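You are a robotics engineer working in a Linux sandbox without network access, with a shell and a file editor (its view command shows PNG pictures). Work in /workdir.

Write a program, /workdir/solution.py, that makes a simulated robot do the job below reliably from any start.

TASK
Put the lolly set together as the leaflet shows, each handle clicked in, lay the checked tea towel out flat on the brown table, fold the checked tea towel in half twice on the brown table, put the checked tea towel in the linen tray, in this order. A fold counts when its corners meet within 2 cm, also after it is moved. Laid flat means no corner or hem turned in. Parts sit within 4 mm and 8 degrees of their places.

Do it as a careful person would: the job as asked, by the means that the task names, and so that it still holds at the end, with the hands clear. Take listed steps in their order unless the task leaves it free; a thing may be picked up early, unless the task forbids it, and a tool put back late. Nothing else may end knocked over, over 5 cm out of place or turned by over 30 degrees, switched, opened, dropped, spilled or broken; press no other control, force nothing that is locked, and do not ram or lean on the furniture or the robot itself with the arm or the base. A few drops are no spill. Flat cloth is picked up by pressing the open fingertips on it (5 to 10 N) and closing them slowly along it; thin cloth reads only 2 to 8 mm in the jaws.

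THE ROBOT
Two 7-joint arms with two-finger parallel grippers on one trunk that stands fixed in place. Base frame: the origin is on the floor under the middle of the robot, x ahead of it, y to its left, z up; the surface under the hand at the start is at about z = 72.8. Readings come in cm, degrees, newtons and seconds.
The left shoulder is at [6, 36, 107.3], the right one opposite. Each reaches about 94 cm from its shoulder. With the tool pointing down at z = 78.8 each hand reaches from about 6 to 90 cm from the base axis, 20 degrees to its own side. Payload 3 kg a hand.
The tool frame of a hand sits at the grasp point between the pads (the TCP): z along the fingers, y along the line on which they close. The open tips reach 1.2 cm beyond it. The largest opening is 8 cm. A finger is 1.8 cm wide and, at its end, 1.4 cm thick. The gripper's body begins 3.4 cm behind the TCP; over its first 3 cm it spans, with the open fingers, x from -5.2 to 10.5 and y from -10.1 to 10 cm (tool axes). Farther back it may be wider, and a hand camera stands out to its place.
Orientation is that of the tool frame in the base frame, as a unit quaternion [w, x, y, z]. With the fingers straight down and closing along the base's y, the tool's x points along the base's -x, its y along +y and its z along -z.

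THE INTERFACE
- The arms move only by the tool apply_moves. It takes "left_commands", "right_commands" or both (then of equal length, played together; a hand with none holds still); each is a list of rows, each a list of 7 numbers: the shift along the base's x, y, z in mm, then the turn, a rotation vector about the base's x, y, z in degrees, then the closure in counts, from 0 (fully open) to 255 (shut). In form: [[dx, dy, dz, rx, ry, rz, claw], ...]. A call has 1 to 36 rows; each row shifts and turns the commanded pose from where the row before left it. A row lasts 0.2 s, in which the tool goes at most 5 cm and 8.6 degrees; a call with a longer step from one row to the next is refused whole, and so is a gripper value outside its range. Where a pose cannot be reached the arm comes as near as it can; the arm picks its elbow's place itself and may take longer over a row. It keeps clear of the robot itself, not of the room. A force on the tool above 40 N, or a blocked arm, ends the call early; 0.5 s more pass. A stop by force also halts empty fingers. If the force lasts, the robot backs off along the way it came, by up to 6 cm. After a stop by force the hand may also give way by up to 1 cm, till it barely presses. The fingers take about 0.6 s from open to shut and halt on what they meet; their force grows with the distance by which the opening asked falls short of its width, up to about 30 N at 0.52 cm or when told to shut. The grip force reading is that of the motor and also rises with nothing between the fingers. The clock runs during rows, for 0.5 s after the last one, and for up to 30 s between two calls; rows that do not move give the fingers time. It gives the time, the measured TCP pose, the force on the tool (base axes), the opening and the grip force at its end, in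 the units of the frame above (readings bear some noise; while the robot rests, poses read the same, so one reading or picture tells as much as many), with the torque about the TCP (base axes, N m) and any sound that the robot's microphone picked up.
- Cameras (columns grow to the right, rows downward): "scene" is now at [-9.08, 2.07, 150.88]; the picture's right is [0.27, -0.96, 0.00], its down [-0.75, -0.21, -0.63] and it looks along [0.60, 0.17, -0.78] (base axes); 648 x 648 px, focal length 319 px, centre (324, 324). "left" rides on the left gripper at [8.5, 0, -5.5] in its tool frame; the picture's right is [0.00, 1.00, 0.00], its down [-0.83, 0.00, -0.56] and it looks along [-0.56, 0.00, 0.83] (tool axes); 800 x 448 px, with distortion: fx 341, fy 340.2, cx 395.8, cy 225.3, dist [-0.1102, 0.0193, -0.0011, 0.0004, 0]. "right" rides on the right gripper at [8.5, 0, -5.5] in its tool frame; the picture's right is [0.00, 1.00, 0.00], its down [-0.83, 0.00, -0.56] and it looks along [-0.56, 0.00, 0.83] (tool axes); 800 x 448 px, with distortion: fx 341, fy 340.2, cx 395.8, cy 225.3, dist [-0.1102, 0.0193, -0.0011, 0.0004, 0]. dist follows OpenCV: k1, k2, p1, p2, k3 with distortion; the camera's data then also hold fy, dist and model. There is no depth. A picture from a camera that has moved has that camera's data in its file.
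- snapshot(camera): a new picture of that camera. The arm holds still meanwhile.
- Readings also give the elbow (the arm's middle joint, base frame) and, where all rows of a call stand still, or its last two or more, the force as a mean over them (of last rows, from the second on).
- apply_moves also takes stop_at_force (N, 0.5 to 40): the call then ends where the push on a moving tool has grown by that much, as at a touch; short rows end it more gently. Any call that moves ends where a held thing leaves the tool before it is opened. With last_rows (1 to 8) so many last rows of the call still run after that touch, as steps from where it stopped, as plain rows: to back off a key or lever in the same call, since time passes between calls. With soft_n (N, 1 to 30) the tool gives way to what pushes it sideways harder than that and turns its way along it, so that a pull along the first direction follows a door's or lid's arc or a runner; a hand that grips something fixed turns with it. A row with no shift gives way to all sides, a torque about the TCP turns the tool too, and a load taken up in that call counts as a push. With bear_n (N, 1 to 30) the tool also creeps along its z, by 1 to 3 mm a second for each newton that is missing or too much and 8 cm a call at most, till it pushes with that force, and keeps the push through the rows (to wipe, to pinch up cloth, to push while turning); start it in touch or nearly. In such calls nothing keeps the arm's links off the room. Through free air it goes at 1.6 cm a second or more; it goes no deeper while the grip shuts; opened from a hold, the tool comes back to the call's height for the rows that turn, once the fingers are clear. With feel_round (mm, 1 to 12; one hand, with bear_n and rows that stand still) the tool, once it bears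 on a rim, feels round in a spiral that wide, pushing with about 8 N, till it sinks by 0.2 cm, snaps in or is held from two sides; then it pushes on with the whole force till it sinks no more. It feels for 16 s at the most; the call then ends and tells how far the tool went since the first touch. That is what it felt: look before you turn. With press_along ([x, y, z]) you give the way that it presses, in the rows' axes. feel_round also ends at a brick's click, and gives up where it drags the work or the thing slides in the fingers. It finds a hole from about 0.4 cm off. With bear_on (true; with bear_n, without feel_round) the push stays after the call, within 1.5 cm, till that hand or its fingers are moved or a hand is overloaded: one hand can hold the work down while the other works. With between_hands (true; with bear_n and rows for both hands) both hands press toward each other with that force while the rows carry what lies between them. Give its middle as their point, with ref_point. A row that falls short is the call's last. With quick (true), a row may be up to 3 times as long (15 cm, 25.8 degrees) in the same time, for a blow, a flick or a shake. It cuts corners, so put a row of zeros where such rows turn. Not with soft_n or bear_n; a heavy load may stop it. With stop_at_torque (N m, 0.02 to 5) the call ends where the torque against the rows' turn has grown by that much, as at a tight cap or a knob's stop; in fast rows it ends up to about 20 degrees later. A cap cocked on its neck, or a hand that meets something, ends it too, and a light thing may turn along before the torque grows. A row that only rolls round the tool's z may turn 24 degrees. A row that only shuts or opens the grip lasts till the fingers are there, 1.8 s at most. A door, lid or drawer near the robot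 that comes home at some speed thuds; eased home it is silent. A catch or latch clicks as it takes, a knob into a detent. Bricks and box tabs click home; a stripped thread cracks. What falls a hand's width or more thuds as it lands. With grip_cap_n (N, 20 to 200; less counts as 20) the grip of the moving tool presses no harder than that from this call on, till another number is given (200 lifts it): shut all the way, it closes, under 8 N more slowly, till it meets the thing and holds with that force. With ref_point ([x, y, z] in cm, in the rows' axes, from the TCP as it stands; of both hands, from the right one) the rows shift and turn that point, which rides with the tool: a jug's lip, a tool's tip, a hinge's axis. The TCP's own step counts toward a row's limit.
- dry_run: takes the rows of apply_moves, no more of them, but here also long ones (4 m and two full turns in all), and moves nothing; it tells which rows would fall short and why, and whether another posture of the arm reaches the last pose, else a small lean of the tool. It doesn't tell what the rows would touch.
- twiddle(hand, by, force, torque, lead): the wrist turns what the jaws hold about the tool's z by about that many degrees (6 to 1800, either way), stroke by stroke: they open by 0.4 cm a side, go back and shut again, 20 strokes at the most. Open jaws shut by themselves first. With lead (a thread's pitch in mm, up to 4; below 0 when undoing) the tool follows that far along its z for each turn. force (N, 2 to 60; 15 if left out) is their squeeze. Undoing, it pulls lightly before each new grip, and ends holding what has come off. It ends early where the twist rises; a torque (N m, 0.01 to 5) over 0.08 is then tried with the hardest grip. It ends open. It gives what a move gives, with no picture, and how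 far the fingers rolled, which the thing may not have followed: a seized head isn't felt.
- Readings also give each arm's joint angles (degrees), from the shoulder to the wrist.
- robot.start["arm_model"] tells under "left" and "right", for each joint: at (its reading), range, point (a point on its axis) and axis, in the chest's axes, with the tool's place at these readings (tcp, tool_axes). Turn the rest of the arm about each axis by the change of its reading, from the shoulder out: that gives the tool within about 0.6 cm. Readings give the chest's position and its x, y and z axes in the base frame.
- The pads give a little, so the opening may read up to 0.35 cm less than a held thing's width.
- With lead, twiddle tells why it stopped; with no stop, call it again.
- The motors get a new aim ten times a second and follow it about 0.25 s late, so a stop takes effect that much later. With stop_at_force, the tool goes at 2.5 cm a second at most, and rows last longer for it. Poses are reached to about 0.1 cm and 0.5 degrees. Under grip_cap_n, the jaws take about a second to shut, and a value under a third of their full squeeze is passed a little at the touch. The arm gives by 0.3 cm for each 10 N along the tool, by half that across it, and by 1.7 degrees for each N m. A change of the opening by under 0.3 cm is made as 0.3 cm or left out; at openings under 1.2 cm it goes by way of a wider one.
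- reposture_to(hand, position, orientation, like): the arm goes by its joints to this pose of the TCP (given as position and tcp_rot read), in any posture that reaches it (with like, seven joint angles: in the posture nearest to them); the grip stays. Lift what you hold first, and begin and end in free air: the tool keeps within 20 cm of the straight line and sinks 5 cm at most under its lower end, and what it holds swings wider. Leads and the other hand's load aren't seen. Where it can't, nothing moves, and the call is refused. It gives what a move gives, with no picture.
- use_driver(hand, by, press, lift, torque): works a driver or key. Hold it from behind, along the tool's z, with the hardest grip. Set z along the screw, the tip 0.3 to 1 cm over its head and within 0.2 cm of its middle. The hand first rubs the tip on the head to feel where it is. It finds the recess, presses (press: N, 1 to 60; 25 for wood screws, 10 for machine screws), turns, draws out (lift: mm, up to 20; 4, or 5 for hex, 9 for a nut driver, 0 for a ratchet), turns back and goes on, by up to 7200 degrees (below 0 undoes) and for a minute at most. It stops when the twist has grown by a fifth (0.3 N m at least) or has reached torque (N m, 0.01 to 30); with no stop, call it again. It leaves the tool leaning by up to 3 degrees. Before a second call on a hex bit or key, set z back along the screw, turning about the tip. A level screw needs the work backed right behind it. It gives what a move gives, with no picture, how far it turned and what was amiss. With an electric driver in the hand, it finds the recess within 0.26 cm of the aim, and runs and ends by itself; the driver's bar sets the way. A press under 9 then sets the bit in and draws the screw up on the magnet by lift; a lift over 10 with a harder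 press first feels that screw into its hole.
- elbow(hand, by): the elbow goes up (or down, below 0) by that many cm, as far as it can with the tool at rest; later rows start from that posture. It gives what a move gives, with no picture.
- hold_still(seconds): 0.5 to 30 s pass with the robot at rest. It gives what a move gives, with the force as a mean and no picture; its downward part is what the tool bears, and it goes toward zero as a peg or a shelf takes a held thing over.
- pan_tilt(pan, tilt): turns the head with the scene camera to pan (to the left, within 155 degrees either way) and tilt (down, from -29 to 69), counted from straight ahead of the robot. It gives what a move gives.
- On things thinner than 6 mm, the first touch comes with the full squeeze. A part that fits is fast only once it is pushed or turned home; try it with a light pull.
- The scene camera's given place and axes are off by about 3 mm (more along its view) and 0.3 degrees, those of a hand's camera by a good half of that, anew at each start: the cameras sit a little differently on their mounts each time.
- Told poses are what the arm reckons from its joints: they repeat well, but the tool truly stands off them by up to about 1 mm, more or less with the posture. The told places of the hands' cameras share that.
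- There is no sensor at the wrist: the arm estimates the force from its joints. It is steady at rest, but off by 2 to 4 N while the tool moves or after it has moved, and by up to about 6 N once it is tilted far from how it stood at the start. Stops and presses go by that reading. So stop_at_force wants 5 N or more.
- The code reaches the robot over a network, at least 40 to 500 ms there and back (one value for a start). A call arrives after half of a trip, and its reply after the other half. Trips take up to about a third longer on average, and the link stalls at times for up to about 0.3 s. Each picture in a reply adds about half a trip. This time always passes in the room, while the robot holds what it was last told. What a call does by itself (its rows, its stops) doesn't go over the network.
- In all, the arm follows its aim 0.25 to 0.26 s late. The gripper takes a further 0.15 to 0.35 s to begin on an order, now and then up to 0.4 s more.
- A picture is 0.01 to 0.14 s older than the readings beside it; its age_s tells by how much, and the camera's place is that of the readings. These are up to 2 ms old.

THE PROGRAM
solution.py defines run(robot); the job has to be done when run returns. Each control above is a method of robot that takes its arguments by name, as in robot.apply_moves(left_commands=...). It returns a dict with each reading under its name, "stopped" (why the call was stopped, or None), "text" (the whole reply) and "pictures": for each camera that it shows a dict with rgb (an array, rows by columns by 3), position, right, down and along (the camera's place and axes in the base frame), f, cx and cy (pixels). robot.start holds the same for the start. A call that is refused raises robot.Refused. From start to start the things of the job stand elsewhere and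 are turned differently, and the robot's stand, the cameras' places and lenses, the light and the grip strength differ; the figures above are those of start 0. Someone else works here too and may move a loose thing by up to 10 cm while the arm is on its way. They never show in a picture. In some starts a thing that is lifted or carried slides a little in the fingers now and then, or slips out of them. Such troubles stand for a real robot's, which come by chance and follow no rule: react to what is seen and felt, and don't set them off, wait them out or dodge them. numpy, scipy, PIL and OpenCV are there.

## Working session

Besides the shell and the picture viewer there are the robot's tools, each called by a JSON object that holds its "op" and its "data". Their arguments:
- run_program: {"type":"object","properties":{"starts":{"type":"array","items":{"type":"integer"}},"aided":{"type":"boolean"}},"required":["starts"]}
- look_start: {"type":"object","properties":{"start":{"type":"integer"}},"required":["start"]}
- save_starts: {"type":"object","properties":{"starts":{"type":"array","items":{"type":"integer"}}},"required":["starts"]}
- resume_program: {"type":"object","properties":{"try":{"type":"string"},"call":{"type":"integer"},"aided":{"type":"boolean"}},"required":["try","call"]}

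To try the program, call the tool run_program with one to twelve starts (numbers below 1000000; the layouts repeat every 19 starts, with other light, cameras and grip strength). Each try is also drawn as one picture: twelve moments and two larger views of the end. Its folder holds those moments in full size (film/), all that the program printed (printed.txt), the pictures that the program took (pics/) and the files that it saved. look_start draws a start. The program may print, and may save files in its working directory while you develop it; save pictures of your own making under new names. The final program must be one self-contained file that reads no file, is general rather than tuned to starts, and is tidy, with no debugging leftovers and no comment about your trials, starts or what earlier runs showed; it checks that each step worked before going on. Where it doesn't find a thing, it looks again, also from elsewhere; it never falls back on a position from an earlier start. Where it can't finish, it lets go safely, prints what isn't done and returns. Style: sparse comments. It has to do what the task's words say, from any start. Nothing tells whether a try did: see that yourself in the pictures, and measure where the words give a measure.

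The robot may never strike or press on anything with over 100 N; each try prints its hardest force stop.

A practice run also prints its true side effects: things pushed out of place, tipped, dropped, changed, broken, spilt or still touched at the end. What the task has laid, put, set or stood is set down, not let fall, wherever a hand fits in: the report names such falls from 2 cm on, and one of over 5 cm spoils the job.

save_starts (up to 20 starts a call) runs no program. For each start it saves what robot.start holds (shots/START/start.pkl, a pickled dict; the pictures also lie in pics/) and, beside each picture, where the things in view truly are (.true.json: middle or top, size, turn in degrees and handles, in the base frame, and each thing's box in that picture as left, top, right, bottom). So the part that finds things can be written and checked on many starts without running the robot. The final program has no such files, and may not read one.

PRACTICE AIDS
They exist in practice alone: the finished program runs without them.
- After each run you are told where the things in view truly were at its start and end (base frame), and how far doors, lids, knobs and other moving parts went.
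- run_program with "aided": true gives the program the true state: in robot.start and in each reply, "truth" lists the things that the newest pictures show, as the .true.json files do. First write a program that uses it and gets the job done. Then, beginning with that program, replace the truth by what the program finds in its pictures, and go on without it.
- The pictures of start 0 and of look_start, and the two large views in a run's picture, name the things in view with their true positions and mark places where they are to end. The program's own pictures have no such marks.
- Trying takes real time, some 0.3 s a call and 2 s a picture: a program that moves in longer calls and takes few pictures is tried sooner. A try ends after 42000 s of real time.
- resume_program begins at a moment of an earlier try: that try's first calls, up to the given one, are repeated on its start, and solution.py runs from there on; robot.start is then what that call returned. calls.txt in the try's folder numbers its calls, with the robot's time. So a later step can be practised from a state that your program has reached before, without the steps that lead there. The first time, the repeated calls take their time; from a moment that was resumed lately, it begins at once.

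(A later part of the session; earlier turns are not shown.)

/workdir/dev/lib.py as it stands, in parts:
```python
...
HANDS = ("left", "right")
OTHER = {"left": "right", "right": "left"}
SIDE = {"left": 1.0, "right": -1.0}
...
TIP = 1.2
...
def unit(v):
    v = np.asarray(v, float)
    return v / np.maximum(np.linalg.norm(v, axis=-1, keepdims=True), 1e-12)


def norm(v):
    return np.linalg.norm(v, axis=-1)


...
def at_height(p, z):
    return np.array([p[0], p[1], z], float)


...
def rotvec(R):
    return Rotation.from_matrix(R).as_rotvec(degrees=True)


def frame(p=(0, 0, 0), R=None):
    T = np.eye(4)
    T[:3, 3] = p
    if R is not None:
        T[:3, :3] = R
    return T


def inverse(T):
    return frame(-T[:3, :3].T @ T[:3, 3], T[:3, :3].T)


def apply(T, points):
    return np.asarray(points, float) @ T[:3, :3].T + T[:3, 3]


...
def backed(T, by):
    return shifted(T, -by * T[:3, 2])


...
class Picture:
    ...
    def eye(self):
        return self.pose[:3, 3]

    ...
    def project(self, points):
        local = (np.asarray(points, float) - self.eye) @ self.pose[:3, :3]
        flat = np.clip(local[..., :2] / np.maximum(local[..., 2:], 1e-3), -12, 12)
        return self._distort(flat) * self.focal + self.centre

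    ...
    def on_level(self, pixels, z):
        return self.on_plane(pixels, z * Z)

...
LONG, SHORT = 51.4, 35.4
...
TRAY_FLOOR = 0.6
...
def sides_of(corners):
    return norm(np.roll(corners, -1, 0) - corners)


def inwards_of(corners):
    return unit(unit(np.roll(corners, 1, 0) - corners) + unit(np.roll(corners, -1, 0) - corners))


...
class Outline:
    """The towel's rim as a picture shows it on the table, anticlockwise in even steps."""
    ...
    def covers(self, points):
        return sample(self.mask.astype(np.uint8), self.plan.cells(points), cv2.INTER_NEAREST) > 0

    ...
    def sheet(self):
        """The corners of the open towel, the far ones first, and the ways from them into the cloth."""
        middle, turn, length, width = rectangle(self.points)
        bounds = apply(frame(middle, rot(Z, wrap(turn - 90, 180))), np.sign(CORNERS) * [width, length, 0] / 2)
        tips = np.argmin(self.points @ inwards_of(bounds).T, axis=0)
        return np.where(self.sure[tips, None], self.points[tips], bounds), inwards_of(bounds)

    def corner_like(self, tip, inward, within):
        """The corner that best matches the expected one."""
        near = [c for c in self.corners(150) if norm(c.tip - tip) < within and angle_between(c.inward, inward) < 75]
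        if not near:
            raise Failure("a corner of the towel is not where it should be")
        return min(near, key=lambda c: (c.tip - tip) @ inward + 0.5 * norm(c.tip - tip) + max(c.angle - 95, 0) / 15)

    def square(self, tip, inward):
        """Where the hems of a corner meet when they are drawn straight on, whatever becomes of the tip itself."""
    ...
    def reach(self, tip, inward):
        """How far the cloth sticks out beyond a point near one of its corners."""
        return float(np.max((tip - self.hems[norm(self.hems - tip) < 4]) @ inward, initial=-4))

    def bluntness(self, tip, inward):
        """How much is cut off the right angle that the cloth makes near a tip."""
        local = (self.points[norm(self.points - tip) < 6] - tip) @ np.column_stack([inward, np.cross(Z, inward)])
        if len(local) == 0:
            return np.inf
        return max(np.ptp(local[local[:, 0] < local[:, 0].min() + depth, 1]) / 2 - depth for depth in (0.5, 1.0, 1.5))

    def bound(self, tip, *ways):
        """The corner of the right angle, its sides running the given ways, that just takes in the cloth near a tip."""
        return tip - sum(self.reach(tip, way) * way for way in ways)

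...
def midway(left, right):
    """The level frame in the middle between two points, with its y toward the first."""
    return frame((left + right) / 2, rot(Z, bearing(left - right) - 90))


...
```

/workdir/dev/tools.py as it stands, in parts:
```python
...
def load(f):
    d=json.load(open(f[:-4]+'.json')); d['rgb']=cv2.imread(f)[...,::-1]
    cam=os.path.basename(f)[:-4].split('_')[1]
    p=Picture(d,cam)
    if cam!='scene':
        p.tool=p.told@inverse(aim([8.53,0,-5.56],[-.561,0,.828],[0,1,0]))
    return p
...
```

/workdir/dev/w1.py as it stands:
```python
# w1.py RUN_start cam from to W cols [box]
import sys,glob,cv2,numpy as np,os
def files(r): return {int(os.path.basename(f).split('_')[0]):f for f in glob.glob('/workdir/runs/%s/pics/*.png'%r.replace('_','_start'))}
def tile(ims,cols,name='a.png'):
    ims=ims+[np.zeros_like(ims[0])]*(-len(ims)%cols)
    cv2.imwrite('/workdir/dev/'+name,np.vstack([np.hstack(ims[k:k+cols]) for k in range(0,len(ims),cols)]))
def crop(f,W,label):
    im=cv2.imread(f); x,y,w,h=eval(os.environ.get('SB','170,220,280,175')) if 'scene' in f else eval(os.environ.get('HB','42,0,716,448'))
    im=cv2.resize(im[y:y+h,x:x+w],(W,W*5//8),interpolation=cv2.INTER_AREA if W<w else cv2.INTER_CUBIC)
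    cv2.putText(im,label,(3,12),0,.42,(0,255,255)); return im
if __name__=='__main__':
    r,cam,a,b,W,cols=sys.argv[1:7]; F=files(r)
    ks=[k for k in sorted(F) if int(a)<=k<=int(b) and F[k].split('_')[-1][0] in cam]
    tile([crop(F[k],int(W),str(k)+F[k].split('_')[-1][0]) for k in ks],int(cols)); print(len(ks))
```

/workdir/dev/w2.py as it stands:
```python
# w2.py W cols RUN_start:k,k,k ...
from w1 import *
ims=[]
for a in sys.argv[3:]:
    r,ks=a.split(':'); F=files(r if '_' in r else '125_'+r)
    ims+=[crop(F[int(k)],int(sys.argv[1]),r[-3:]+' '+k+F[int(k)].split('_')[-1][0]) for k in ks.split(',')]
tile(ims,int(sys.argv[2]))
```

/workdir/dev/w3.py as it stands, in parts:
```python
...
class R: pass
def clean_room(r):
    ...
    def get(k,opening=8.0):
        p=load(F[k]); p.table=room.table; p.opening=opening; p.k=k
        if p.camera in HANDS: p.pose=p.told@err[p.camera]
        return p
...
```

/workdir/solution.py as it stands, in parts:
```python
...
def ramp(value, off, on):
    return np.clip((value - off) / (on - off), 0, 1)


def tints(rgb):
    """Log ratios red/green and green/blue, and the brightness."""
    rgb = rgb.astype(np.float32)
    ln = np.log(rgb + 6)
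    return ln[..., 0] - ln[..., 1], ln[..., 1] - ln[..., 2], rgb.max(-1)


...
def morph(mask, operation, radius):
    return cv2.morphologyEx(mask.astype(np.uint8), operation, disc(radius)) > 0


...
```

```bash
cd /workdir/dev; cat > w5.py <<'EOF'
from w3 import *
def closeups(room,corners,ks,height):
    found,outs,inw=corners.copy(),[None]*4,inwards_of(corners)
    for k in ks:
        p=room.get(k,6.0); o=Outline(room,p,height); c=p.on_level(np.array([396,150.]),room.z)
        ends=(corners[::2]+corners[1::2])/2; mid=ends[np.argmin(norm(ends-c))]
        for j in np.argsort(norm(corners-mid))[:2]:
            outs[j]=o
            with contextlib.suppress(Failure): found[j]=o.square(o.corner_like(corners[j],inw[j],6.).tip,inw[j])
    return outs,found
def half(room,kl,kr):
    cs={}
    for k in (kl,kr):
        p=room.get(k,6.0); o=Outline(room,p,.4); c=[x for x in o.corners(130) if p.project(x.tip)[1]<260]; c=sorted(c,key=lambda x:p.project(x.tip)[0]); cs[k]=[c[0].tip,c[-1].tip]
    corners=np.array(cs[kl]+cs[kr]); outs,corners=closeups(room,corners,(kl,kr),.4)
    ways=unit(np.roll(corners,-1,0)-corners); bounds=np.array([o.bound(corners[k],ways[k],-ways[k-1]) for k,o in enumerate(outs)])
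    lacks=np.array([-outs[k].reach(bounds[k],unit(ways[k]-ways[k-1])) for k in range(4)])
    print(room.st,kl,'excess',sides_of(bounds)-[SHORT,LONG/2]*2,'square',sides_of(corners)-[SHORT,LONG/2]*2,'lacks',lacks)
def tips(room,ks,kl,kr,tl,tr):
    o=Outline(room,room.get(ks)); e,i=o.sheet(); c=np.array([o.square(*x) for x in zip(e,i)]); outs,c=closeups(room,c,(kl,kr),.2); H=[]
    for k,j in ((tl,2),(tr,3)):
        p=room.get(k,6.0); tip=c[j]; back=at_height(p.eye,room.z)-tip; b=Outline(room,p,0.).reach(tip-2.5*unit(back),unit(back))+2.5
        H+=[b/(norm(back)+b)*(p.eye[2]-room.z),b,outs[j].reach(tip,unit(back)),p.eye[2]-room.z]
    print(room.st,tl,'h,beyond,topreach,eye',np.array(H[:4]),np.array(H[4:]),'sides',sides_of(c)-[LONG,SHORT]*2)
if __name__=='__main__':
  if sys.argv[1]=='h':
    for r,kl,kr in (('133',826,831),('133',1024,1029),('141',1306,1309),('140',650,654),('140',907,911),('135',684,689),('137',759,764),('138',774,777)): half(clean_room(r),kl,kr)
    for r in ('133','141','140','135'): print(r,*[np.r_[e[:3,3],rotvec(e[:3,:3])] for e in clean_room(r).err.values()])
  else:
    for r,*k in (('141',581,583,587,591,595),('141',713,715,719,723,727),('141',1273,1275,1279,1283,1287),('135',644,647,651,655,658),('135',1146,1148,1152,1157,1161),('133',788,790,795,800,805),('133',987,989,994,999,1004),('140',613,617,621,625,629),('137',597,600,604,608,611),('137',722,725,729,733,736),('138',614,616,619,622,625),('138',736,739,743,746,749)): tips(clean_room(r),*k)
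EOF
export OMP_NUM_THREADS=1; python3 w5.py h > /tmp/o1 2>&1 & python3 w5.py t; wait; cat /tmp/o1
```

```text
141 591 h,beyond,topreach,eye [ 1.1   2.38  0.98 12.69] [ 0.6   1.25  0.25 12.56] sides [ 0.53 -0.48 -0.21 -0.18]
141 723 h,beyond,topreach,eye [ 0.76  1.62  0.43 12.62] [ 0.17  0.34 -0.06 12.63] sides [-0.03 -0.39 -0.14 -0.22]
141 1283 h,beyond,topreach,eye [ 0.9   1.88  0.68 12.58] [ 0.76  1.6   0.2  12.64] sides [-0.04 -0.05  0.15 -0.13]
135 655 h,beyond,topreach,eye [ 0.82  1.72  0.56 12.5 ] [ 0.73  1.55  0.56 12.6 ] sides [ 0.1  -0.49  0.12  0.08]
135 1157 h,beyond,topreach,eye [ 1.29  2.91  0.51 12.45] [ 0.58  1.2   0.4  12.56] sides [ 1.01 -0.34  0.68 -0.47]
133 800 h,beyond,topreach,eye [ 0.5   1.02  0.01 12.8 ] [ 0.14  0.29 -0.11 12.72] sides [41.12 35.65  0.46 -1.63]
133 999 h,beyond,topreach,eye [ 0.77  1.61  0.42 12.81] [ 0.07  0.13 -0.12 12.77] sides [-0.43 -0.32 -0.08  0.31]
140 625 h,beyond,topreach,eye [ 0.71  1.51  0.7  12.57] [ 0.4   0.82  0.19 12.74] sides [-0.17  0.41  0.24 -0.59]
137 608 h,beyond,topreach,eye [ 0.91  1.96  0.74 12.79] [ 0.29  0.61  0.2  12.48] sides [-0.13  0.03 -0.05 -0.34]
137 733 h,beyond,topreach,eye [ 0.77  1.63  0.43 12.75] [ 0.56  1.18  0.3  12.55] sides [ 0.22 -0.56  0.09 -0.09]
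138 622 h,beyond,topreach,eye [ 0.7   1.47  0.67 12.41] [ 1.26  2.73  1.13 12.7 ] sides [-0.04  0.75 -0.59 -0.51]
138 746 h,beyond,topreach,eye [ 0.58  1.2   0.4  12.54] [ 0.7   1.47  0.47 12.57] sides [ 0.   -0.21  0.35 -0.19]
133 826 excess [ 1.87 -0.16  1.42 -0.35] square [ 0.9  -0.08 -0.36 -0.48] lacks [0.04 0.14 0.05 0.11]
133 1024 excess [ 1.83 -0.37  1.37  0.06] square [ 1.48 -0.69 -0.07 -0.08] lacks [0.88 0.85 0.16 0.1 ]
141 1306 excess [ 1.52 -0.07  2.67 -0.56] square [ 0.72 -0.08  0.18 -0.49] lacks [0.64 0.37 0.18 0.15]
140 650 excess [ 2.39 -0.09  0.42  0.18] square [ 0.28 -0.24  0.34 -0.3 ] lacks [0.41 0.09 0.13 0.43]
140 907 excess [ 2.37 -0.19  0.6  -0.22] square [ 0.2  -0.55  0.12 -0.4 ] lacks [0.3  0.15 0.29 0.18]
135 684 excess [ 1.14 -0.18  1.74  0.  ] square [ 1.62 -0.36  0.57 -0.19] lacks [0.39 0.24 0.16 0.1 ]
137 759 excess [ 1.4  -0.56  0.74  0.11] square [ 0.   -0.64  0.4  -0.02] lacks [0.12 0.15 0.35 0.46]
138 774 excess [ 3.66 19.64  0.84 20.07] square [ 3.2  19.71  1.34 20.06] lacks [ 0.12  0.14 -0.04  0.07]
133 [-0.07  0.16 -0.09 -0.   -0.01 -0.18] [ 0.04  0.05 -0.06 -0.   -0.   -0.16]
141 [-0.06  0.07  0.1  -0.   -0.   -0.29] [ 0.07 -0.04 -0.06  0.01  0.01  0.21]
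140 [-0.06 -0.11  0.04  0.01  0.   -0.06] [-0.02  0.09 -0.01  0.   -0.    0.08]
135 [ 0.19 -0.1   0.16  0.01 -0.   -0.12] [-0.06 -0.07  0.21  0.01 -0.01 -0.  ]
```

```bash
cd /workdir; touch /tmp/now; stat -c '%y %n' /tmp/now old/solution_125.py runs/125_start133/solution.py $(ls runs/125_start133/pics/*.png | head -2) runs/125_start133/pics/1177_right.png runs/125_start142/pics/661_left.png runs/125_start142/film.png runs/126_start142/film.png| cut -c1-19,36-; cd dev; cat > w6.py <<'EOF'
from w3 import *
def white(p):
    a,b,l=tints(cv2.GaussianBlur(p.rgb,(0,0),.6)); g=ramp(b - a, 0.12, 0.2) * ramp(a, -0.04, -0.09) * ramp(b + a, 0.25, 0.15) * ramp(b, -0.06, -0.01)>.5
    r=4 if p.camera=='scene' else 20; m=morph(morph(g,cv2.MORPH_CLOSE,r),cv2.MORPH_OPEN,r)
    if m.sum()<500: return None
    w=m&(a>np.percentile(a[m],80)); d=m&(a<np.percentile(a[m],15)); return np.median(a[w]),np.median(b[w]),np.median(a[d]),np.median(b[d])
for d in sorted(glob.glob('../runs/12[345]_*')):
    r=d.split('/')[-1].replace('start',''); F=w1.files(r); out=[]
    for cam in ('left','right','scene'):
        ks=[k for k in sorted(F) if k>520 and cam in F[k]][:12:3]; W=[w for k in ks for w in [white(load(F[k]))] if w]
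        out.append(' '.join('%3.0f'%(100*x) for x in np.median(W,0)) if W else '-')
    print(r,' | '.join(out))
EOF
python3 w6.py
```

```text
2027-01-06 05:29:10 /tmp/now
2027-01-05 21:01:37 old/solution_125.py
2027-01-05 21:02:47 runs/125_start133/solution.py
1970-01-01 00:00:00 runs/125_start133/pics/000_left.png
1970-01-01 00:00:00 runs/125_start133/pics/000_right.png
1970-01-01 00:00:00 runs/125_start133/pics/1177_right.png
1970-01-01 00:00:00 runs/125_start142/pics/661_left.png
1970-01-01 00:00:00 runs/125_start142/film.png
1970-01-01 00:00:00 runs/126_start142/film.png
123_106   2   2 -38  23 |   4   4 -30  21 |   3   5 -19  19
123_107  -1   7 -46  30 |  -3   4 -42  21 |   0   8 -32  21
123_108   1   3 -37  22 |   0   3 -41  25 |  -1   6 -30  23
123_109   3   4 -41  26 |  -6  -0 -50  23 |   0   4 -42  27
123_110   1   1 -37  19 |  -4   1 -47  19 |  -6  -0 -38  13
123_118   3   2 -27  17 |   1   1 -40  21 |   4   3 -17  15
123_119 - |  -3   4 -33  19 |  -5   5 -24  14
123_120   1   4 -36  23 |   4   6 -41  26 |   0   5 -39  23
123_121  -5  -1 -53  22 |   1   4 -40  24 |  -6   4 -40  21
123_124   1   6 -43  27 |   1   4 -45  26 |  -4   3 -28  16
123_48  -4   1 -52  25 |   2   5 -41  27 |   1   5 -24  20
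123_92  -2  -1 -40  18 |   2   1 -42  22 |  -1  -1 -20   9
124_119   0   5 -45  26 |  -2   4 -39  22 |  -3   4 -27  17
124_124   1   7 -46  31 |   1   4 -43  26 |  -3   5 -23  17
124_125   2   5 -34  21 |   3   6 -36  25 |   2   5 -18  19
124_126  -3  -2 -47  17 |  -2  -3 -39  16 |  -3  -3 -29   9
124_127  -2  -2 -40  16 |  -8  -6 -49  14 | -17   3 -54  20
124_128  -8  -2 -47  17 | -10  -5 -52  14 |  -8  -0 -40  13
124_129   7  10 -37  34 |   4  11 -35  32 |  -2   7 -41  28
124_130   3   5 -40  28 |   0   3 -32  20 |  -1   6 -41  31
124_131   1   0 -42  21 |  -4  19 -48  19 |  -3   0 -37  18
124_132  -1  -1 -45  20 |  -4  -2 -52  23 |  -7   1 -47  22
124_48  -4   1 -48  22 |   2   5 -41  27 |   1   5 -24  20
124_92  -2  -1 -46  22 |   2   1 -44  24 |  -1  -1 -22   9
125_133  -1   1 -46  23 |   1   3 -43  26 |  -6   0 -35  14
125_134   1   5 -41  26 |   1   6 -47  30 |   1   6 -19  19
125_135  -2   2 -50  25 |  -2   0 -52  26 |  -5   4 -41  21
125_136  -5  -1 -45  15 |   1   3 -39  22 |  -4   2 -29  16
125_137   0   7 -40  29 |  -1   7 -47  31 |  -1   7 -22  21
125_138   3   4 -41  28 |   3   4 -42  27 |   1   5 -38  57
125_139   2   4 -34  22 |   6   9 -33  28 | -
125_140   2   6 -40  28 |  13  12 -31  35 |  -5   4 -31  19
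125_141   1   3 -40  25 |   2   4 -44  29 |   2   6 -22  21
125_142  -1  -8 -31   6 |  -4  -7 -31   7 | -
125_143  -5   0 -50  21 |  -3   4 -54  25 |  -2   7 -44  31
125_144  -3  -2 -47  19 |  -6  -4 -50  18 |  -6  -1 -40  15
```

```bash
cd /workdir/dev; for s in 134 135 136 138 139 142 143 144; do echo $s $(ls ../runs/125_start$s/pics | grep png | sort -n | tail -24 | awk -F_ '{printf "%s%s ",$1,substr($2,1,1)}'); done; grep -n '#D' ../src/34_fold.py ../src/35_rim.py | cut -c1-200; for d in ../runs/12[234]_*; do echo "${d##*/} $(grep -h 'TIP \|\] HALF\|FOLD1' $d/log.txt | sed -E 's/^\[[^]]*\] //; s/ eye.*//; s/TIP (l|r)[a-z]* ([-0-9.]+) true \[.* +([-0-9.]+) *\]/\1\2(\3)/; s/(-?[0-9.]+,-?[0-9.]+,-?[0-9.]+ ){4}//; s/\[[0-9.]+, [0-9.]+\]//' | tr '\n' ' ')"; done | cut -c1-420
```

```text
134 555l 558r 561l 564r 591l 594r 598l 599r 631l 632r 634l 635r 637l 638r 643l 644r 647l 648r 664l 673l 696l 697r 700l 713l
135 1148l 1152r 1157l 1161r 1164l 1167s 1169l 1177r 1201s 1204l 1212r 1235s 1237l 1241r 1266s 1269l 1273r 1276l 1279s 1282l 1290r 1315s 1317l 1326r
136 549l 553r 557l 561r 582l 587r 589l 590r 622l 623r 625l 626r 628l 629r 633l 634r 636l 637r 652l 661l 684l 685r 689l 699l
138 739l 743r 746l 749r 774l 777r 781l 782r 814l 815r 817l 818r 820l 821r 826l 827r 830l 831r 846l 854l 878l 879r 882l 892l
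139 672l 677r 682l 687r 708l 713r 715l 716r 749l 750r 752l 753r 755l 756r 760l 761r 764l 765r 781l 791l 815l 816r 820l 831l
142 506l 510r 514l 518r 542l 548r 551l 552r 584l 585r 587l 588r 590l 591r 595l 596r 598l 599r 615l 623l 646l 647r 650l 661l
143 572l 577r 581l 586r 606l 610r 614l 615r 647l 648r 650l 651r 653l 654r 658l 659r 661l 662r 678l 689l 711l 712r 716l 726l
144 588l 592r 597l 602r 623l 628r 631l 632r 664l 665r 667l 668r 670l 671r 675l 676r 679l 680r 697l 706l 733l 734r 737l 747l
../src/34_fold.py:83:            log("ASIDE", gap(first[hand].tool, aside.tool)[1])  #D
../src/34_fold.py:100:        log("fold options", [least])  #D
../src/34_fold.py:108:        log("place", apply(inverse(self.site), place[:3, 3])[:2], round(bearing(place[:3, 0]) - bearing(self.site[:3, 0])))  #D
../src/34_fold.py:112:        errs(self, "up 1")  #D
../src/34_fold.py:124:        errs(self, f"FOLD1 {excess} {np.array(lacks)} |", None)  #D
../src/35_rim.py:45:        log("felt", *(apply(inverse(seen), self.tips(h))[0] + 1.42 for h in HANDS), site[:3, 3])  #D
../src/35_rim.py:56:        errs(self, f"pressed {self.tips(self.hems)[2] - self.room.z:.2f} |", None)  #D
../src/35_rim.py:62:        any(leans) and log("LEANS", leans)  #D
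../src/35_rim.py:68:        errs(self, "SMOOTHED", self.hems)  #D
../src/35_rim.py:76:        errs(self, "at rim", "left")  #D
../src/35_rim.py:93:        log("  round", *(rig.joints(h)[[2, 4, 5]].round() for h in HANDS))  #D
../src/35_rim.py:96:        errs(self, f"under {lean} {last}", "left"); rig.look("right")  #D
../src/35_rim.py:100:        errs(self, "shut", "left"); rig.look("right")  #D
../src/35_rim.py:106:        errs(self, "down", "left")  #D
../src/35_rim.py:111:        errs(self, "let go", None)  #D
../src/35_rim.py:124:        errs(self, f"PACKET {lengths} {width:.1f} {rise:.1f} |", None)  #D
../src/35_rim.py:136:        errs(self, f"below {np.ravel(apply(inverse(self.site), [*corners.values()])[:, :2])} |", None)  #D
../src/35_rim.py:190:                log("berth", costs[k], apply(inverse(self.rim), options[k][1][:3, 3])[:2], round(gap(options[k][1], self.rim)[1]))  #D
../src/35_rim.py:203:        errs(self, "inside", "left")  #D
122_start96 
123_start106 FOLD1 [ 0.25  0.79 -0.21] [0.17 0.55] | 03:3.1(3.0,-0.7,-0.5) 12:1.2(0.7,0.9,-0.5)  
123_start107 FOLD1 [ 0.07  0.89 -0.08] [0.39 0.43] | 03:1.0(0.3,1.0,0.0) 12:1.9(-1.0,0.3,-1.6)  
123_start108 FOLD1 [0.08 1.02 0.1 ] [0.26 0.4 ] | 03:1.1(-0.1,0.2,-1.1) 12:0.7(0.6,-0.4,0.0)  
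123_start109 FOLD1 [-0.07  0.57 -0.29] [0.36 0.27] | 03:0.7(0.1,-0.7,0.2) 12:0.9(-0.5,-0.8,0.0)  
123_start110 FOLD1 [-0.04  0.89  0.06] [0.35 0.27] | 03:0.9(0.0,0.8,-0.3) 12:0.8(-0.6,0.4,-0.4)  
123_start118 FOLD1 [0.   0.67 0.09] [0.51 0.29] | 03:0.6(0.4,-0.4,0.3) 12:0.6(0.5,-0.4,0.1)  
123_start119 
123_start120 FOLD1 [-0.1   0.91 -0.06] [0.28 0.52] | 03:0.7(0.6,-0.3,-0.3) 12:1.0(0.7,-0.7,0.1)  
123_start121 FOLD1 [ 0.09  0.3  -0.12] [0.28 0.4 ] | 03:1.1(0.3,1.0,-0.3) 12:0.6(0.2,0.5,-0.1)  
123_start124 FOLD1 [-0.26  0.5  -0.13] [0.74 0.35] | 03:0.5(0.0,0.5,0.1) 12:1.3(-0.4,1.2,0.3)  FOLD1 [-0.34  1.33 -0.14] [1.29 0.22] | 03:1.8(1.8,0.0,0.2) 12:1.0(-0.2,0.9,0.5)  
123_start48 FOLD1 [0.25 0.83 0.15] [0.11 0.51] | 03:0.8(-0.8,0.3,0.2) 12:0.9(-0.6,-0.2,0.7)  
123_start92 FOLD1 [-0.05  1.28 -0.45] [0.17 0.85] | 03:1.2(0.6,1.0,-0.2) 12:1.5(1.3,0.6,-0.3)  FOLD1 [-0.36  1.97  1.35] [0.12 1.41] | 03:4.0(4.0,0.4,0.0) 12:1.8(0.8,1.4,-0.9)  
124_start119 l0.74(0.02) r0.55(0.52) FOLD1 [ 0.14  0.27 -0.18] [0.31 0.44] | 03:0.5(0.3,-0.4,0.1) 12:0.9(-0.0,-0.9,0.2)  
124_start124 
124_start125 l0.16(0.06) r0.34(0.66) FOLD1 [0.08 0.58 0.19] [0.16 0.4 ] | 03:0.8(-0.5,0.6,0.0) 12:0.7(-0.2,0.1,0.7)  
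124_start126 l0.89(1.17) r0.19(-0.13) l0.25(0.47) r0.75(0.27) FOLD1 [0.   0.73 0.54] [0.16 0.16] | 03:0.9(0.5,0.3,-0.7) 12:1.1(0.8,0.7,-0.2)  
124_start127 l0.54(0.03) r0.22(0.33) FOLD1 [ 0.45  0.68 -0.06] [0.12 0.35] | 03:0.7(0.7,-0.1,-0.1) 12:1.3(0.7,0.2,-1.1)  
124_start128 l-0.06(0.09) r0.44(0.69) FOLD1 [-0.02  0.66 -0.1 ] [0.38 0.67] | 03:1.1(0.4,1.0,-0.3) 12:0.8(0.2,0.7,0.0)  
124_start129 l0.25(-0.02) r0.57(-0.02) FOLD1 [-0.02  0.35 -0.36] [0.46 0.36] | 03:0.8(0.6,-0.0,-0.5) 12:0.8(0.5,0.5,-0.3)  
124_start130 l0.73(0.04) r0.42(0.34) FOLD1 [-0.06  0.74 -0.22] [0.15 0.54] | 03:1.1(0.6,1.0,-0.1) 12:2.1(1.8,0.8,-0.7)  
124_start131 l0.39(0.09) r1.35(1.49) l0.48(0.49) r0.39(0.09) FOLD1 [-0.5   0.05  0.01] [0.04 0.68] | 03:2.3(-1.7,-1.6,0.0) 12:5.0(0.1,-5.0,0.0)  l0.37(0.29) r0.97(1.29) 
124_start132 
124_start48 l0.62(0.59) r0.01(0.39) FOLD1 [0.05 1.28 0.06] [0.43 0.33] | 03:1.2(0.4,0.9,0.6) 12:1.4(0.6,0.6,1.1)  
124_start92 l0.3(0.12) r0.17(-0.58) FOLD1 [ 0.44  0.84 -0.36] [0.08 0.76] | 03:1.1(0.8,0.7,-0.1) 12:1.5(1.5,0.4,-0.3)  
```

```bash
cd /workdir/dev; python3 w2.py 380 4 134:591,594,598,599,643,644,647,648,696,697,700,713 137:809,810,812,813,860,861,865,876 135:733,737,738,742; for d in ../runs/12[0-4]_*; do echo "${d##*/} $(grep -h 'PACKET' $d/log.txt | sed -E 's/^\[[^]]*\] PACKET//; s/\[[0-9.]+, [0-9.]+\]/\n/' )"; done | grep '|' | cut -c1-150
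```

```text
120_start96  [19.08 18.22] 26.4 0.8 | 0.8,12.4,1.3 0.9,12.7,0.7 -0.2,11.1,0.9 0.5,12.1,1.0 max 2.0 
122_start96  [18.86 18.42] 26.5 0.8 | 0.7,12.4,1.3 1.3,12.6,0.7 0.1,11.1,0.9 0.5,12.1,1.0 max 1.9 
123_start106  [18.78 18.65] 26.4 3.1 | -16.1,10.2,2.6 -15.3,10.8,0.5 -16.4,10.3,0.3 -15.3,8.9,0.4 max 2.7 
 [18.78 18.47] 26.3 0.7 | -0.6,18.2,1.9 -0.1,18.6,1.0 -0.7,17.8,0.9 1.5,17.0,1.0 max 2.6 
123_start107  [18.4  18.02] 26.3 1.4 | -18.3,-12.1,0.2 -17.4,-11.8,1.9 -18.4,-11.5,0.3 -18.5,-11.1,0.2 max 2.1 
 [18.2  18.21] 26.0 1.8 | -8.2,23.1,1.0 -7.3,23.2,2.6 -8.3,23.4,1.1 -8.3,23.8,1.0 max 2.0 
123_start108  [18.67 18.78] 26.3 2.2 | -15.6,6.7,1.9 -15.9,6.8,0.0 -16.6,6.2,0.0 -16.1,6.9,1.2 max 2.2 
 [18.61 18.68] 26.4 2.0 | 1.6,16.2,2.4 1.4,16.1,0.6 0.8,15.4,0.7 1.2,16.2,1.7 max 2.0 
123_start109  [18.4  18.28] 26.3 1.8 | -19.9,-6.5,1.0 -19.7,-6.5,0.4 -19.6,-7.0,0.3 -19.3,-7.1,1.2 max 1.1 
 [18.41 18.42] 26.2 1.8 | -5.0,25.7,1.7 -5.0,25.8,1.3 -4.9,25.4,1.2 -4.6,25.2,1.8 max 0.8 
123_start110  [18.45 18.25] 26.3 1.8 | -20.6,-15.9,0.1 -20.1,-16.0,1.5 -20.7,-15.6,1.0 -20.7,-15.3,0.3 max 1.5 
 [18.23 18.41] 26.4 1.8 | -4.4,17.4,0.7 -4.0,17.2,2.2 -4.3,17.6,1.7 -4.4,18.0,0.8 max 1.6 
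123_start118  [18.27 18.21] 26.3 2.0 | -24.1,-18.1,0.6 -23.7,-18.0,0.4 -24.0,-18.3,0.3 -23.5,-18.6,1.0 max 0.9 
 [18.21 18.01] 26.2 1.8 | -0.0,13.4,1.4 0.1,13.7,1.2 -0.0,13.4,1.1 0.3,13.0,1.6 max 0.8 
123_start120  [18.82 18.6 ] 26.3 1.0 | -19.6,2.4,1.0 -19.2,2.4,0.0 -19.9,1.5,0.2 -19.6,2.0,0.9 max 1.3 
 [18.61 18.4 ] 25.9 1.0 | -1.3,2.8,1.8 -1.2,2.8,0.6 -1.9,1.7,0.8 -1.4,2.5,1.6 max 1.6 
123_start121  [18.5  18.33] 26.4 0.4 | -21.5,-10.2,0.0 -21.4,-10.0,0.7 -21.6,-9.5,0.6 -21.8,-8.8,0.2 max 1.4 
 [18.43 18.41] 26.4 0.6 | -6.1,23.1,0.6 -6.4,22.9,1.4 -6.7,23.5,1.3 -6.7,24.1,0.8 max 1.4 
123_start48  [19.   18.78] 26.5 0.8 | -19.9,1.7,0.2 -19.3,2.8,0.2 -19.5,3.1,1.1 -19.0,2.8,0.0 max 1.8 
124_start119  [18.52 17.87] 26.4 0.8 | -18.1,-25.3,0.3 -18.1,-24.9,0.2 -18.0,-25.7,0.0 -17.5,-25.7,0.4 max 1.0 
 [18.5  18.22] 26.5 1.1 | 0.5,7.2,0.9 0.2,7.5,0.8 0.6,6.9,0.6 1.0,7.2,1.1 max 0.9 
124_start125  [18.24 18.5 ] 26.5 0.8 | -17.1,9.1,0.3 -16.8,9.7,0.4 -16.6,10.1,1.0 -16.6,10.0,0.1 max 1.3 
 [18.34 18.42] 26.3 0.5 | -2.8,20.7,0.9 -3.0,21.4,1.1 -2.8,21.9,1.6 -2.9,21.6,0.7 max 1.4 
124_start126  [18.5  18.73] 26.8 0.3 | -19.2,-9.7,1.0 -19.0,-9.7,-0.1 -19.5,-8.7,0.1 -19.2,-9.1,0.2 max 1.4 
 [18.22 18.62] 26.7 0.2 | -7.5,25.1,1.6 -7.4,25.0,0.5 -7.9,26.2,0.7 -7.6,25.6,0.8 max 1.4 
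124_start127  [19.01 18.57] 26.3 0.8 | -16.5,6.7,1.0 -16.0,6.8,0.0 -16.8,6.3,0.3 -16.3,6.5,0.4 max 1.1 
 [19.03 18.44] 26.3 0.7 | 2.0,16.7,1.7 2.3,16.8,0.6 1.4,15.9,0.8 1.9,16.4,1.1 max 1.3 
124_start128  [18.29 18.21] 26.4 0.2 | -20.0,-7.0,0.2 -19.5,-6.9,0.4 -20.0,-6.0,0.4 -20.2,-6.0,0.3 max 1.1 
 [18.2  18.41] 26.2 0.4 | -5.1,25.4,0.9 -4.6,25.3,1.0 -5.1,25.9,1.0 -5.3,26.1,0.9 max 1.1 
124_start129  [18.49 18.87] 26.4 0.2 | -22.7,-17.8,-0.0 -23.4,-17.7,0.7 -23.3,-17.1,0.5 -23.6,-17.1,-0.0 max 1.1 
 [18.4  19.03] 26.5 -0.2 | 0.6,15.5,0.6 -0.1,15.7,1.1 -0.1,16.5,1.0 -0.5,16.4,0.6 max 1.4 
124_start130  [19.74 18.89] 26.8 0.4 | -21.9,6.7,0.8 -21.4,6.6,0.0 -23.3,4.7,0.1 -21.3,6.3,0.4 max 2.7 
124_start48  [18.44 18.02] 26.5 1.2 | -18.0,2.4,0.9 -17.2,2.7,0.9 -17.6,3.1,0.3 -17.2,2.7,1.7 max 1.5 
 [18.8  18.19] 26.4 0.8 | 10.9,3.5,1.5 11.5,3.7,1.4 11.7,4.1,1.0 11.8,3.6,2.3 max 1.4 
124_start92  [19.02 19.33] 27.2 0.8 | -25.8,8.7,1.8 -23.2,10.9,0.1 -25.1,9.1,0.4 -24.1,7.9,1.5 max 3.8 
```

View /workdir/dev/a.png

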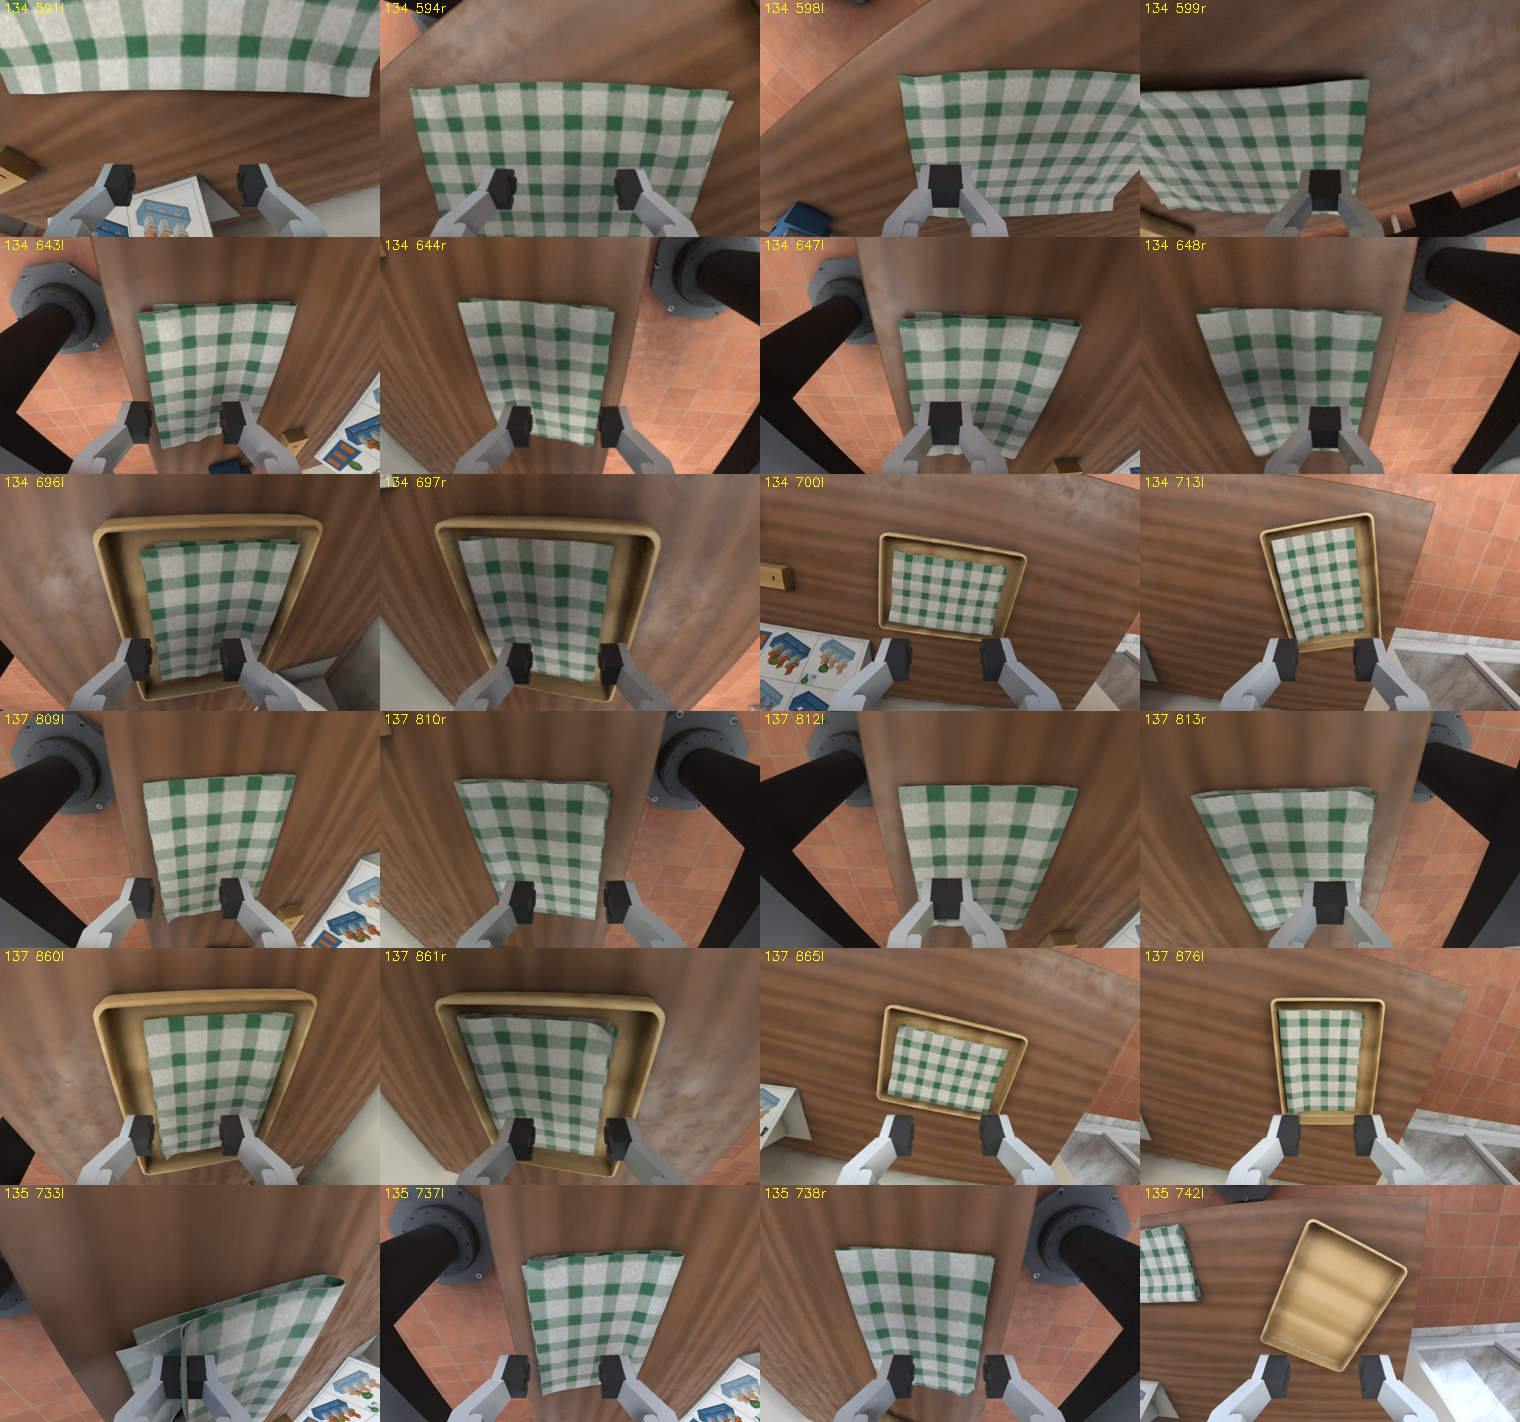

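```bash
cd /workdir/dev; python3 w2.py 256 6 133:444,448,475,598,600,605,623,625,630,657,659,664 135:831,835,863,971,974,978,1003,1006,1010,1235,1237,1241,1266,1269,1273 137:433,437,464 141:804,807,812,944,946,950,1094,1096,1100,909,911,920; cat > w7.py <<'EOF'
from w5 import *
def packet(room,kl,kr,floor=0.):
    P={h:room.get(k,4.) for h,k in zip(HANDS,(kl,kr))}; t=[at_height(backed(P[h].tool,-TIP)[:3,3],room.z) for h in HANDS]; side=midway(*t)@frame(-3*X)
    seen={h:apply(inverse(side),Outline(room,P[h],floor+.5).hems) for h in HANDS}
    hems={h:np.vstack([q[SIDE[h]*q[:,1]>7],5*X]) for h,q in seen.items()}; L=np.array([np.ptp(q[:,0]) for q in hems.values()]); w=hems['left'][:,1].max()-hems['right'][:,1].min(); R=[]
    for H in HANDS:
        front=hems[H][:,0].min(); reach={h:np.max(SIDE[H]*q[q[:,0]<front+2.5,1],initial=0) for h,q in seen.items()}; R.append(reach[OTHER[H]]-reach[H])
    print(room.st,kl,L,'%.1f'%w,np.array(R))
def insp(room,ks,kl,kr):
    o=Outline(room,room.get(ks)); e,i=o.sheet(); c=np.array([o.square(*x) for x in zip(e,i)])
    hems=np.linspace(e,np.roll(e,-1,0),20)[2:-2]; d,n=cKDTree(o.points).query(hems); d=np.max(d*(~o.covers(hems)&o.sure[n]),axis=0)
    outs,c=closeups(room,c,(kl,kr),.2); print(room.st,ks,'blunt',np.array([max(o.bluntness(*k),-o.reach(*k)-.3) for o,*k in zip(outs,c,i)]),'sides',sides_of(c)-[LONG,SHORT]*2,'dents',d)
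if sys.argv[1]=='p':
  print(LONG,SHORT)
  for r,a,b in (('134',643,696),('135',737,0),('136',633,684),('137',809,860),('138',826,878),('139',760,815),('142',595,646),('143',658,711),('144',675,733)):
    room=clean_room(r); packet(room,a,a+1); b and packet(room,b,b+1,TRAY_FLOOR)
else:
  for r,kl,kr in (('134',591,594),('136',582,587),('139',708,713),('142',542,548),('143',606,610),('144',623,628)):
    try: half(clean_room(r),kl,kr)
    except Exception as e: print(r,e)
  for r,*k in (('133',657,659,664),('135',1003,1006,1010),('135',1266,1269,1273),('141',836,839,843),('141',975,977,981),('141',1124,1126,1130)): insp(clean_room(r),*k)
EOF
export OMP_NUM_THREADS=1; python3 w7.py h > /tmp/o1 2>&1 & python3 w7.py p; wait; cat /tmp/o1
```

```text
51.4 35.4
134 643 [18.9  18.68] 26.4 [0.79 1.63]
134 696 [19.02 18.67] 26.2 [ 0.61 -0.22]
135 737 [19.23 18.67] 26.2 [1.79 0.78]
136 633 [18.13 18.24] 26.4 [1.2  2.36]
136 684 [18.57 18.4 ] 26.2 [1.   2.35]
137 809 [18.4  18.66] 26.2 [-0.19  1.94]
137 860 [18.39 18.8 ] 26.0 [0.  1.6]
138 826 [18.9  18.86] 26.3 [1.26 3.04]
138 878 [19.  18.4] 26.2 [1.4 0.2]
139 760 [18.89 18.79] 26.4 [ 0.75 -0.12]
139 815 [18.82 18.67] 26.2 [ 0.8  -0.21]
142 595 [19.   18.81] 26.4 [1.  0.2]
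142 646 [19.14 18.84] 26.4 [ 0.98 -0.13]
143 658 [18.23 18.28] 26.4 [0.6 1.2]
143 711 [18.71 18.46] 26.3 [1.23 1.14]
144 675 [19.  18.6] 26.4 [ 0.6 -0.2]
144 733 [18.96 18.4 ] 26.5 [ 0.37 -0.35]
134 591 excess [ 2.35 19.05  0.55 19.01] square [ 1.89 19.78  1.68 19.04] lacks [ 0.12  0.14 -0.39 -0.1 ]
136 582 excess [ 0.86 -0.15  2.86 -0.04] square [ 0.57 -0.37  0.1  -0.38] lacks [0.4  0.49 0.12 0.2 ]
139 708 excess [ 0.83 -0.06  1.78  0.02] square [ 0.86 -0.44  0.34 -0.09] lacks [0.08 0.36 0.06 0.23]
142 542 excess [0.86 0.28 1.82 0.25] square [0.37 0.22 0.45 0.44] lacks [0.19 0.28 0.22 0.26]
143 606 excess [ 3.32 18.42  0.21 19.7 ] square [ 1.45 18.31  1.38 19.08] lacks [ 0.58  0.36 -0.23 -0.08]
144 623 excess [ 0.96 -0.57  1.81  0.23] square [ 0.6  -0.59  0.03  0.4 ] lacks [0.09 0.38 0.12 0.2 ]
133 657 blunt [inf inf inf inf] sides [89.05 21.47 89.05 21.47] dents [18.38 17.04 21.2   0.  ]
135 1003 blunt [ 0.4   0.51 -0.08  0.14] sides [-1.53 -1.27  0.87 -0.02] dents [0.16 0.2  0.   0.  ]
135 1266 blunt [2.04 0.39 0.41 0.26] sides [ 0.52 -0.77  0.3  -0.13] dents [0.28 0.   0.   0.  ]
141 836 blunt [2.03 0.43 0.51 0.37] sides [ 1.22 -0.86  0.04 -1.54] dents [0.47 0.   0.   0.  ]
141 975 blunt [0.2  2.27 0.11 0.75] sides [-0.12  0.36  0.34 -1.06] dents [0.2 0.  0.  0. ]
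141 1124 blunt [0.33 1.12 0.2  1.13] sides [-0.31  0.22  0.47 -0.63] dents [1.01 0.   0.   0.23]
```

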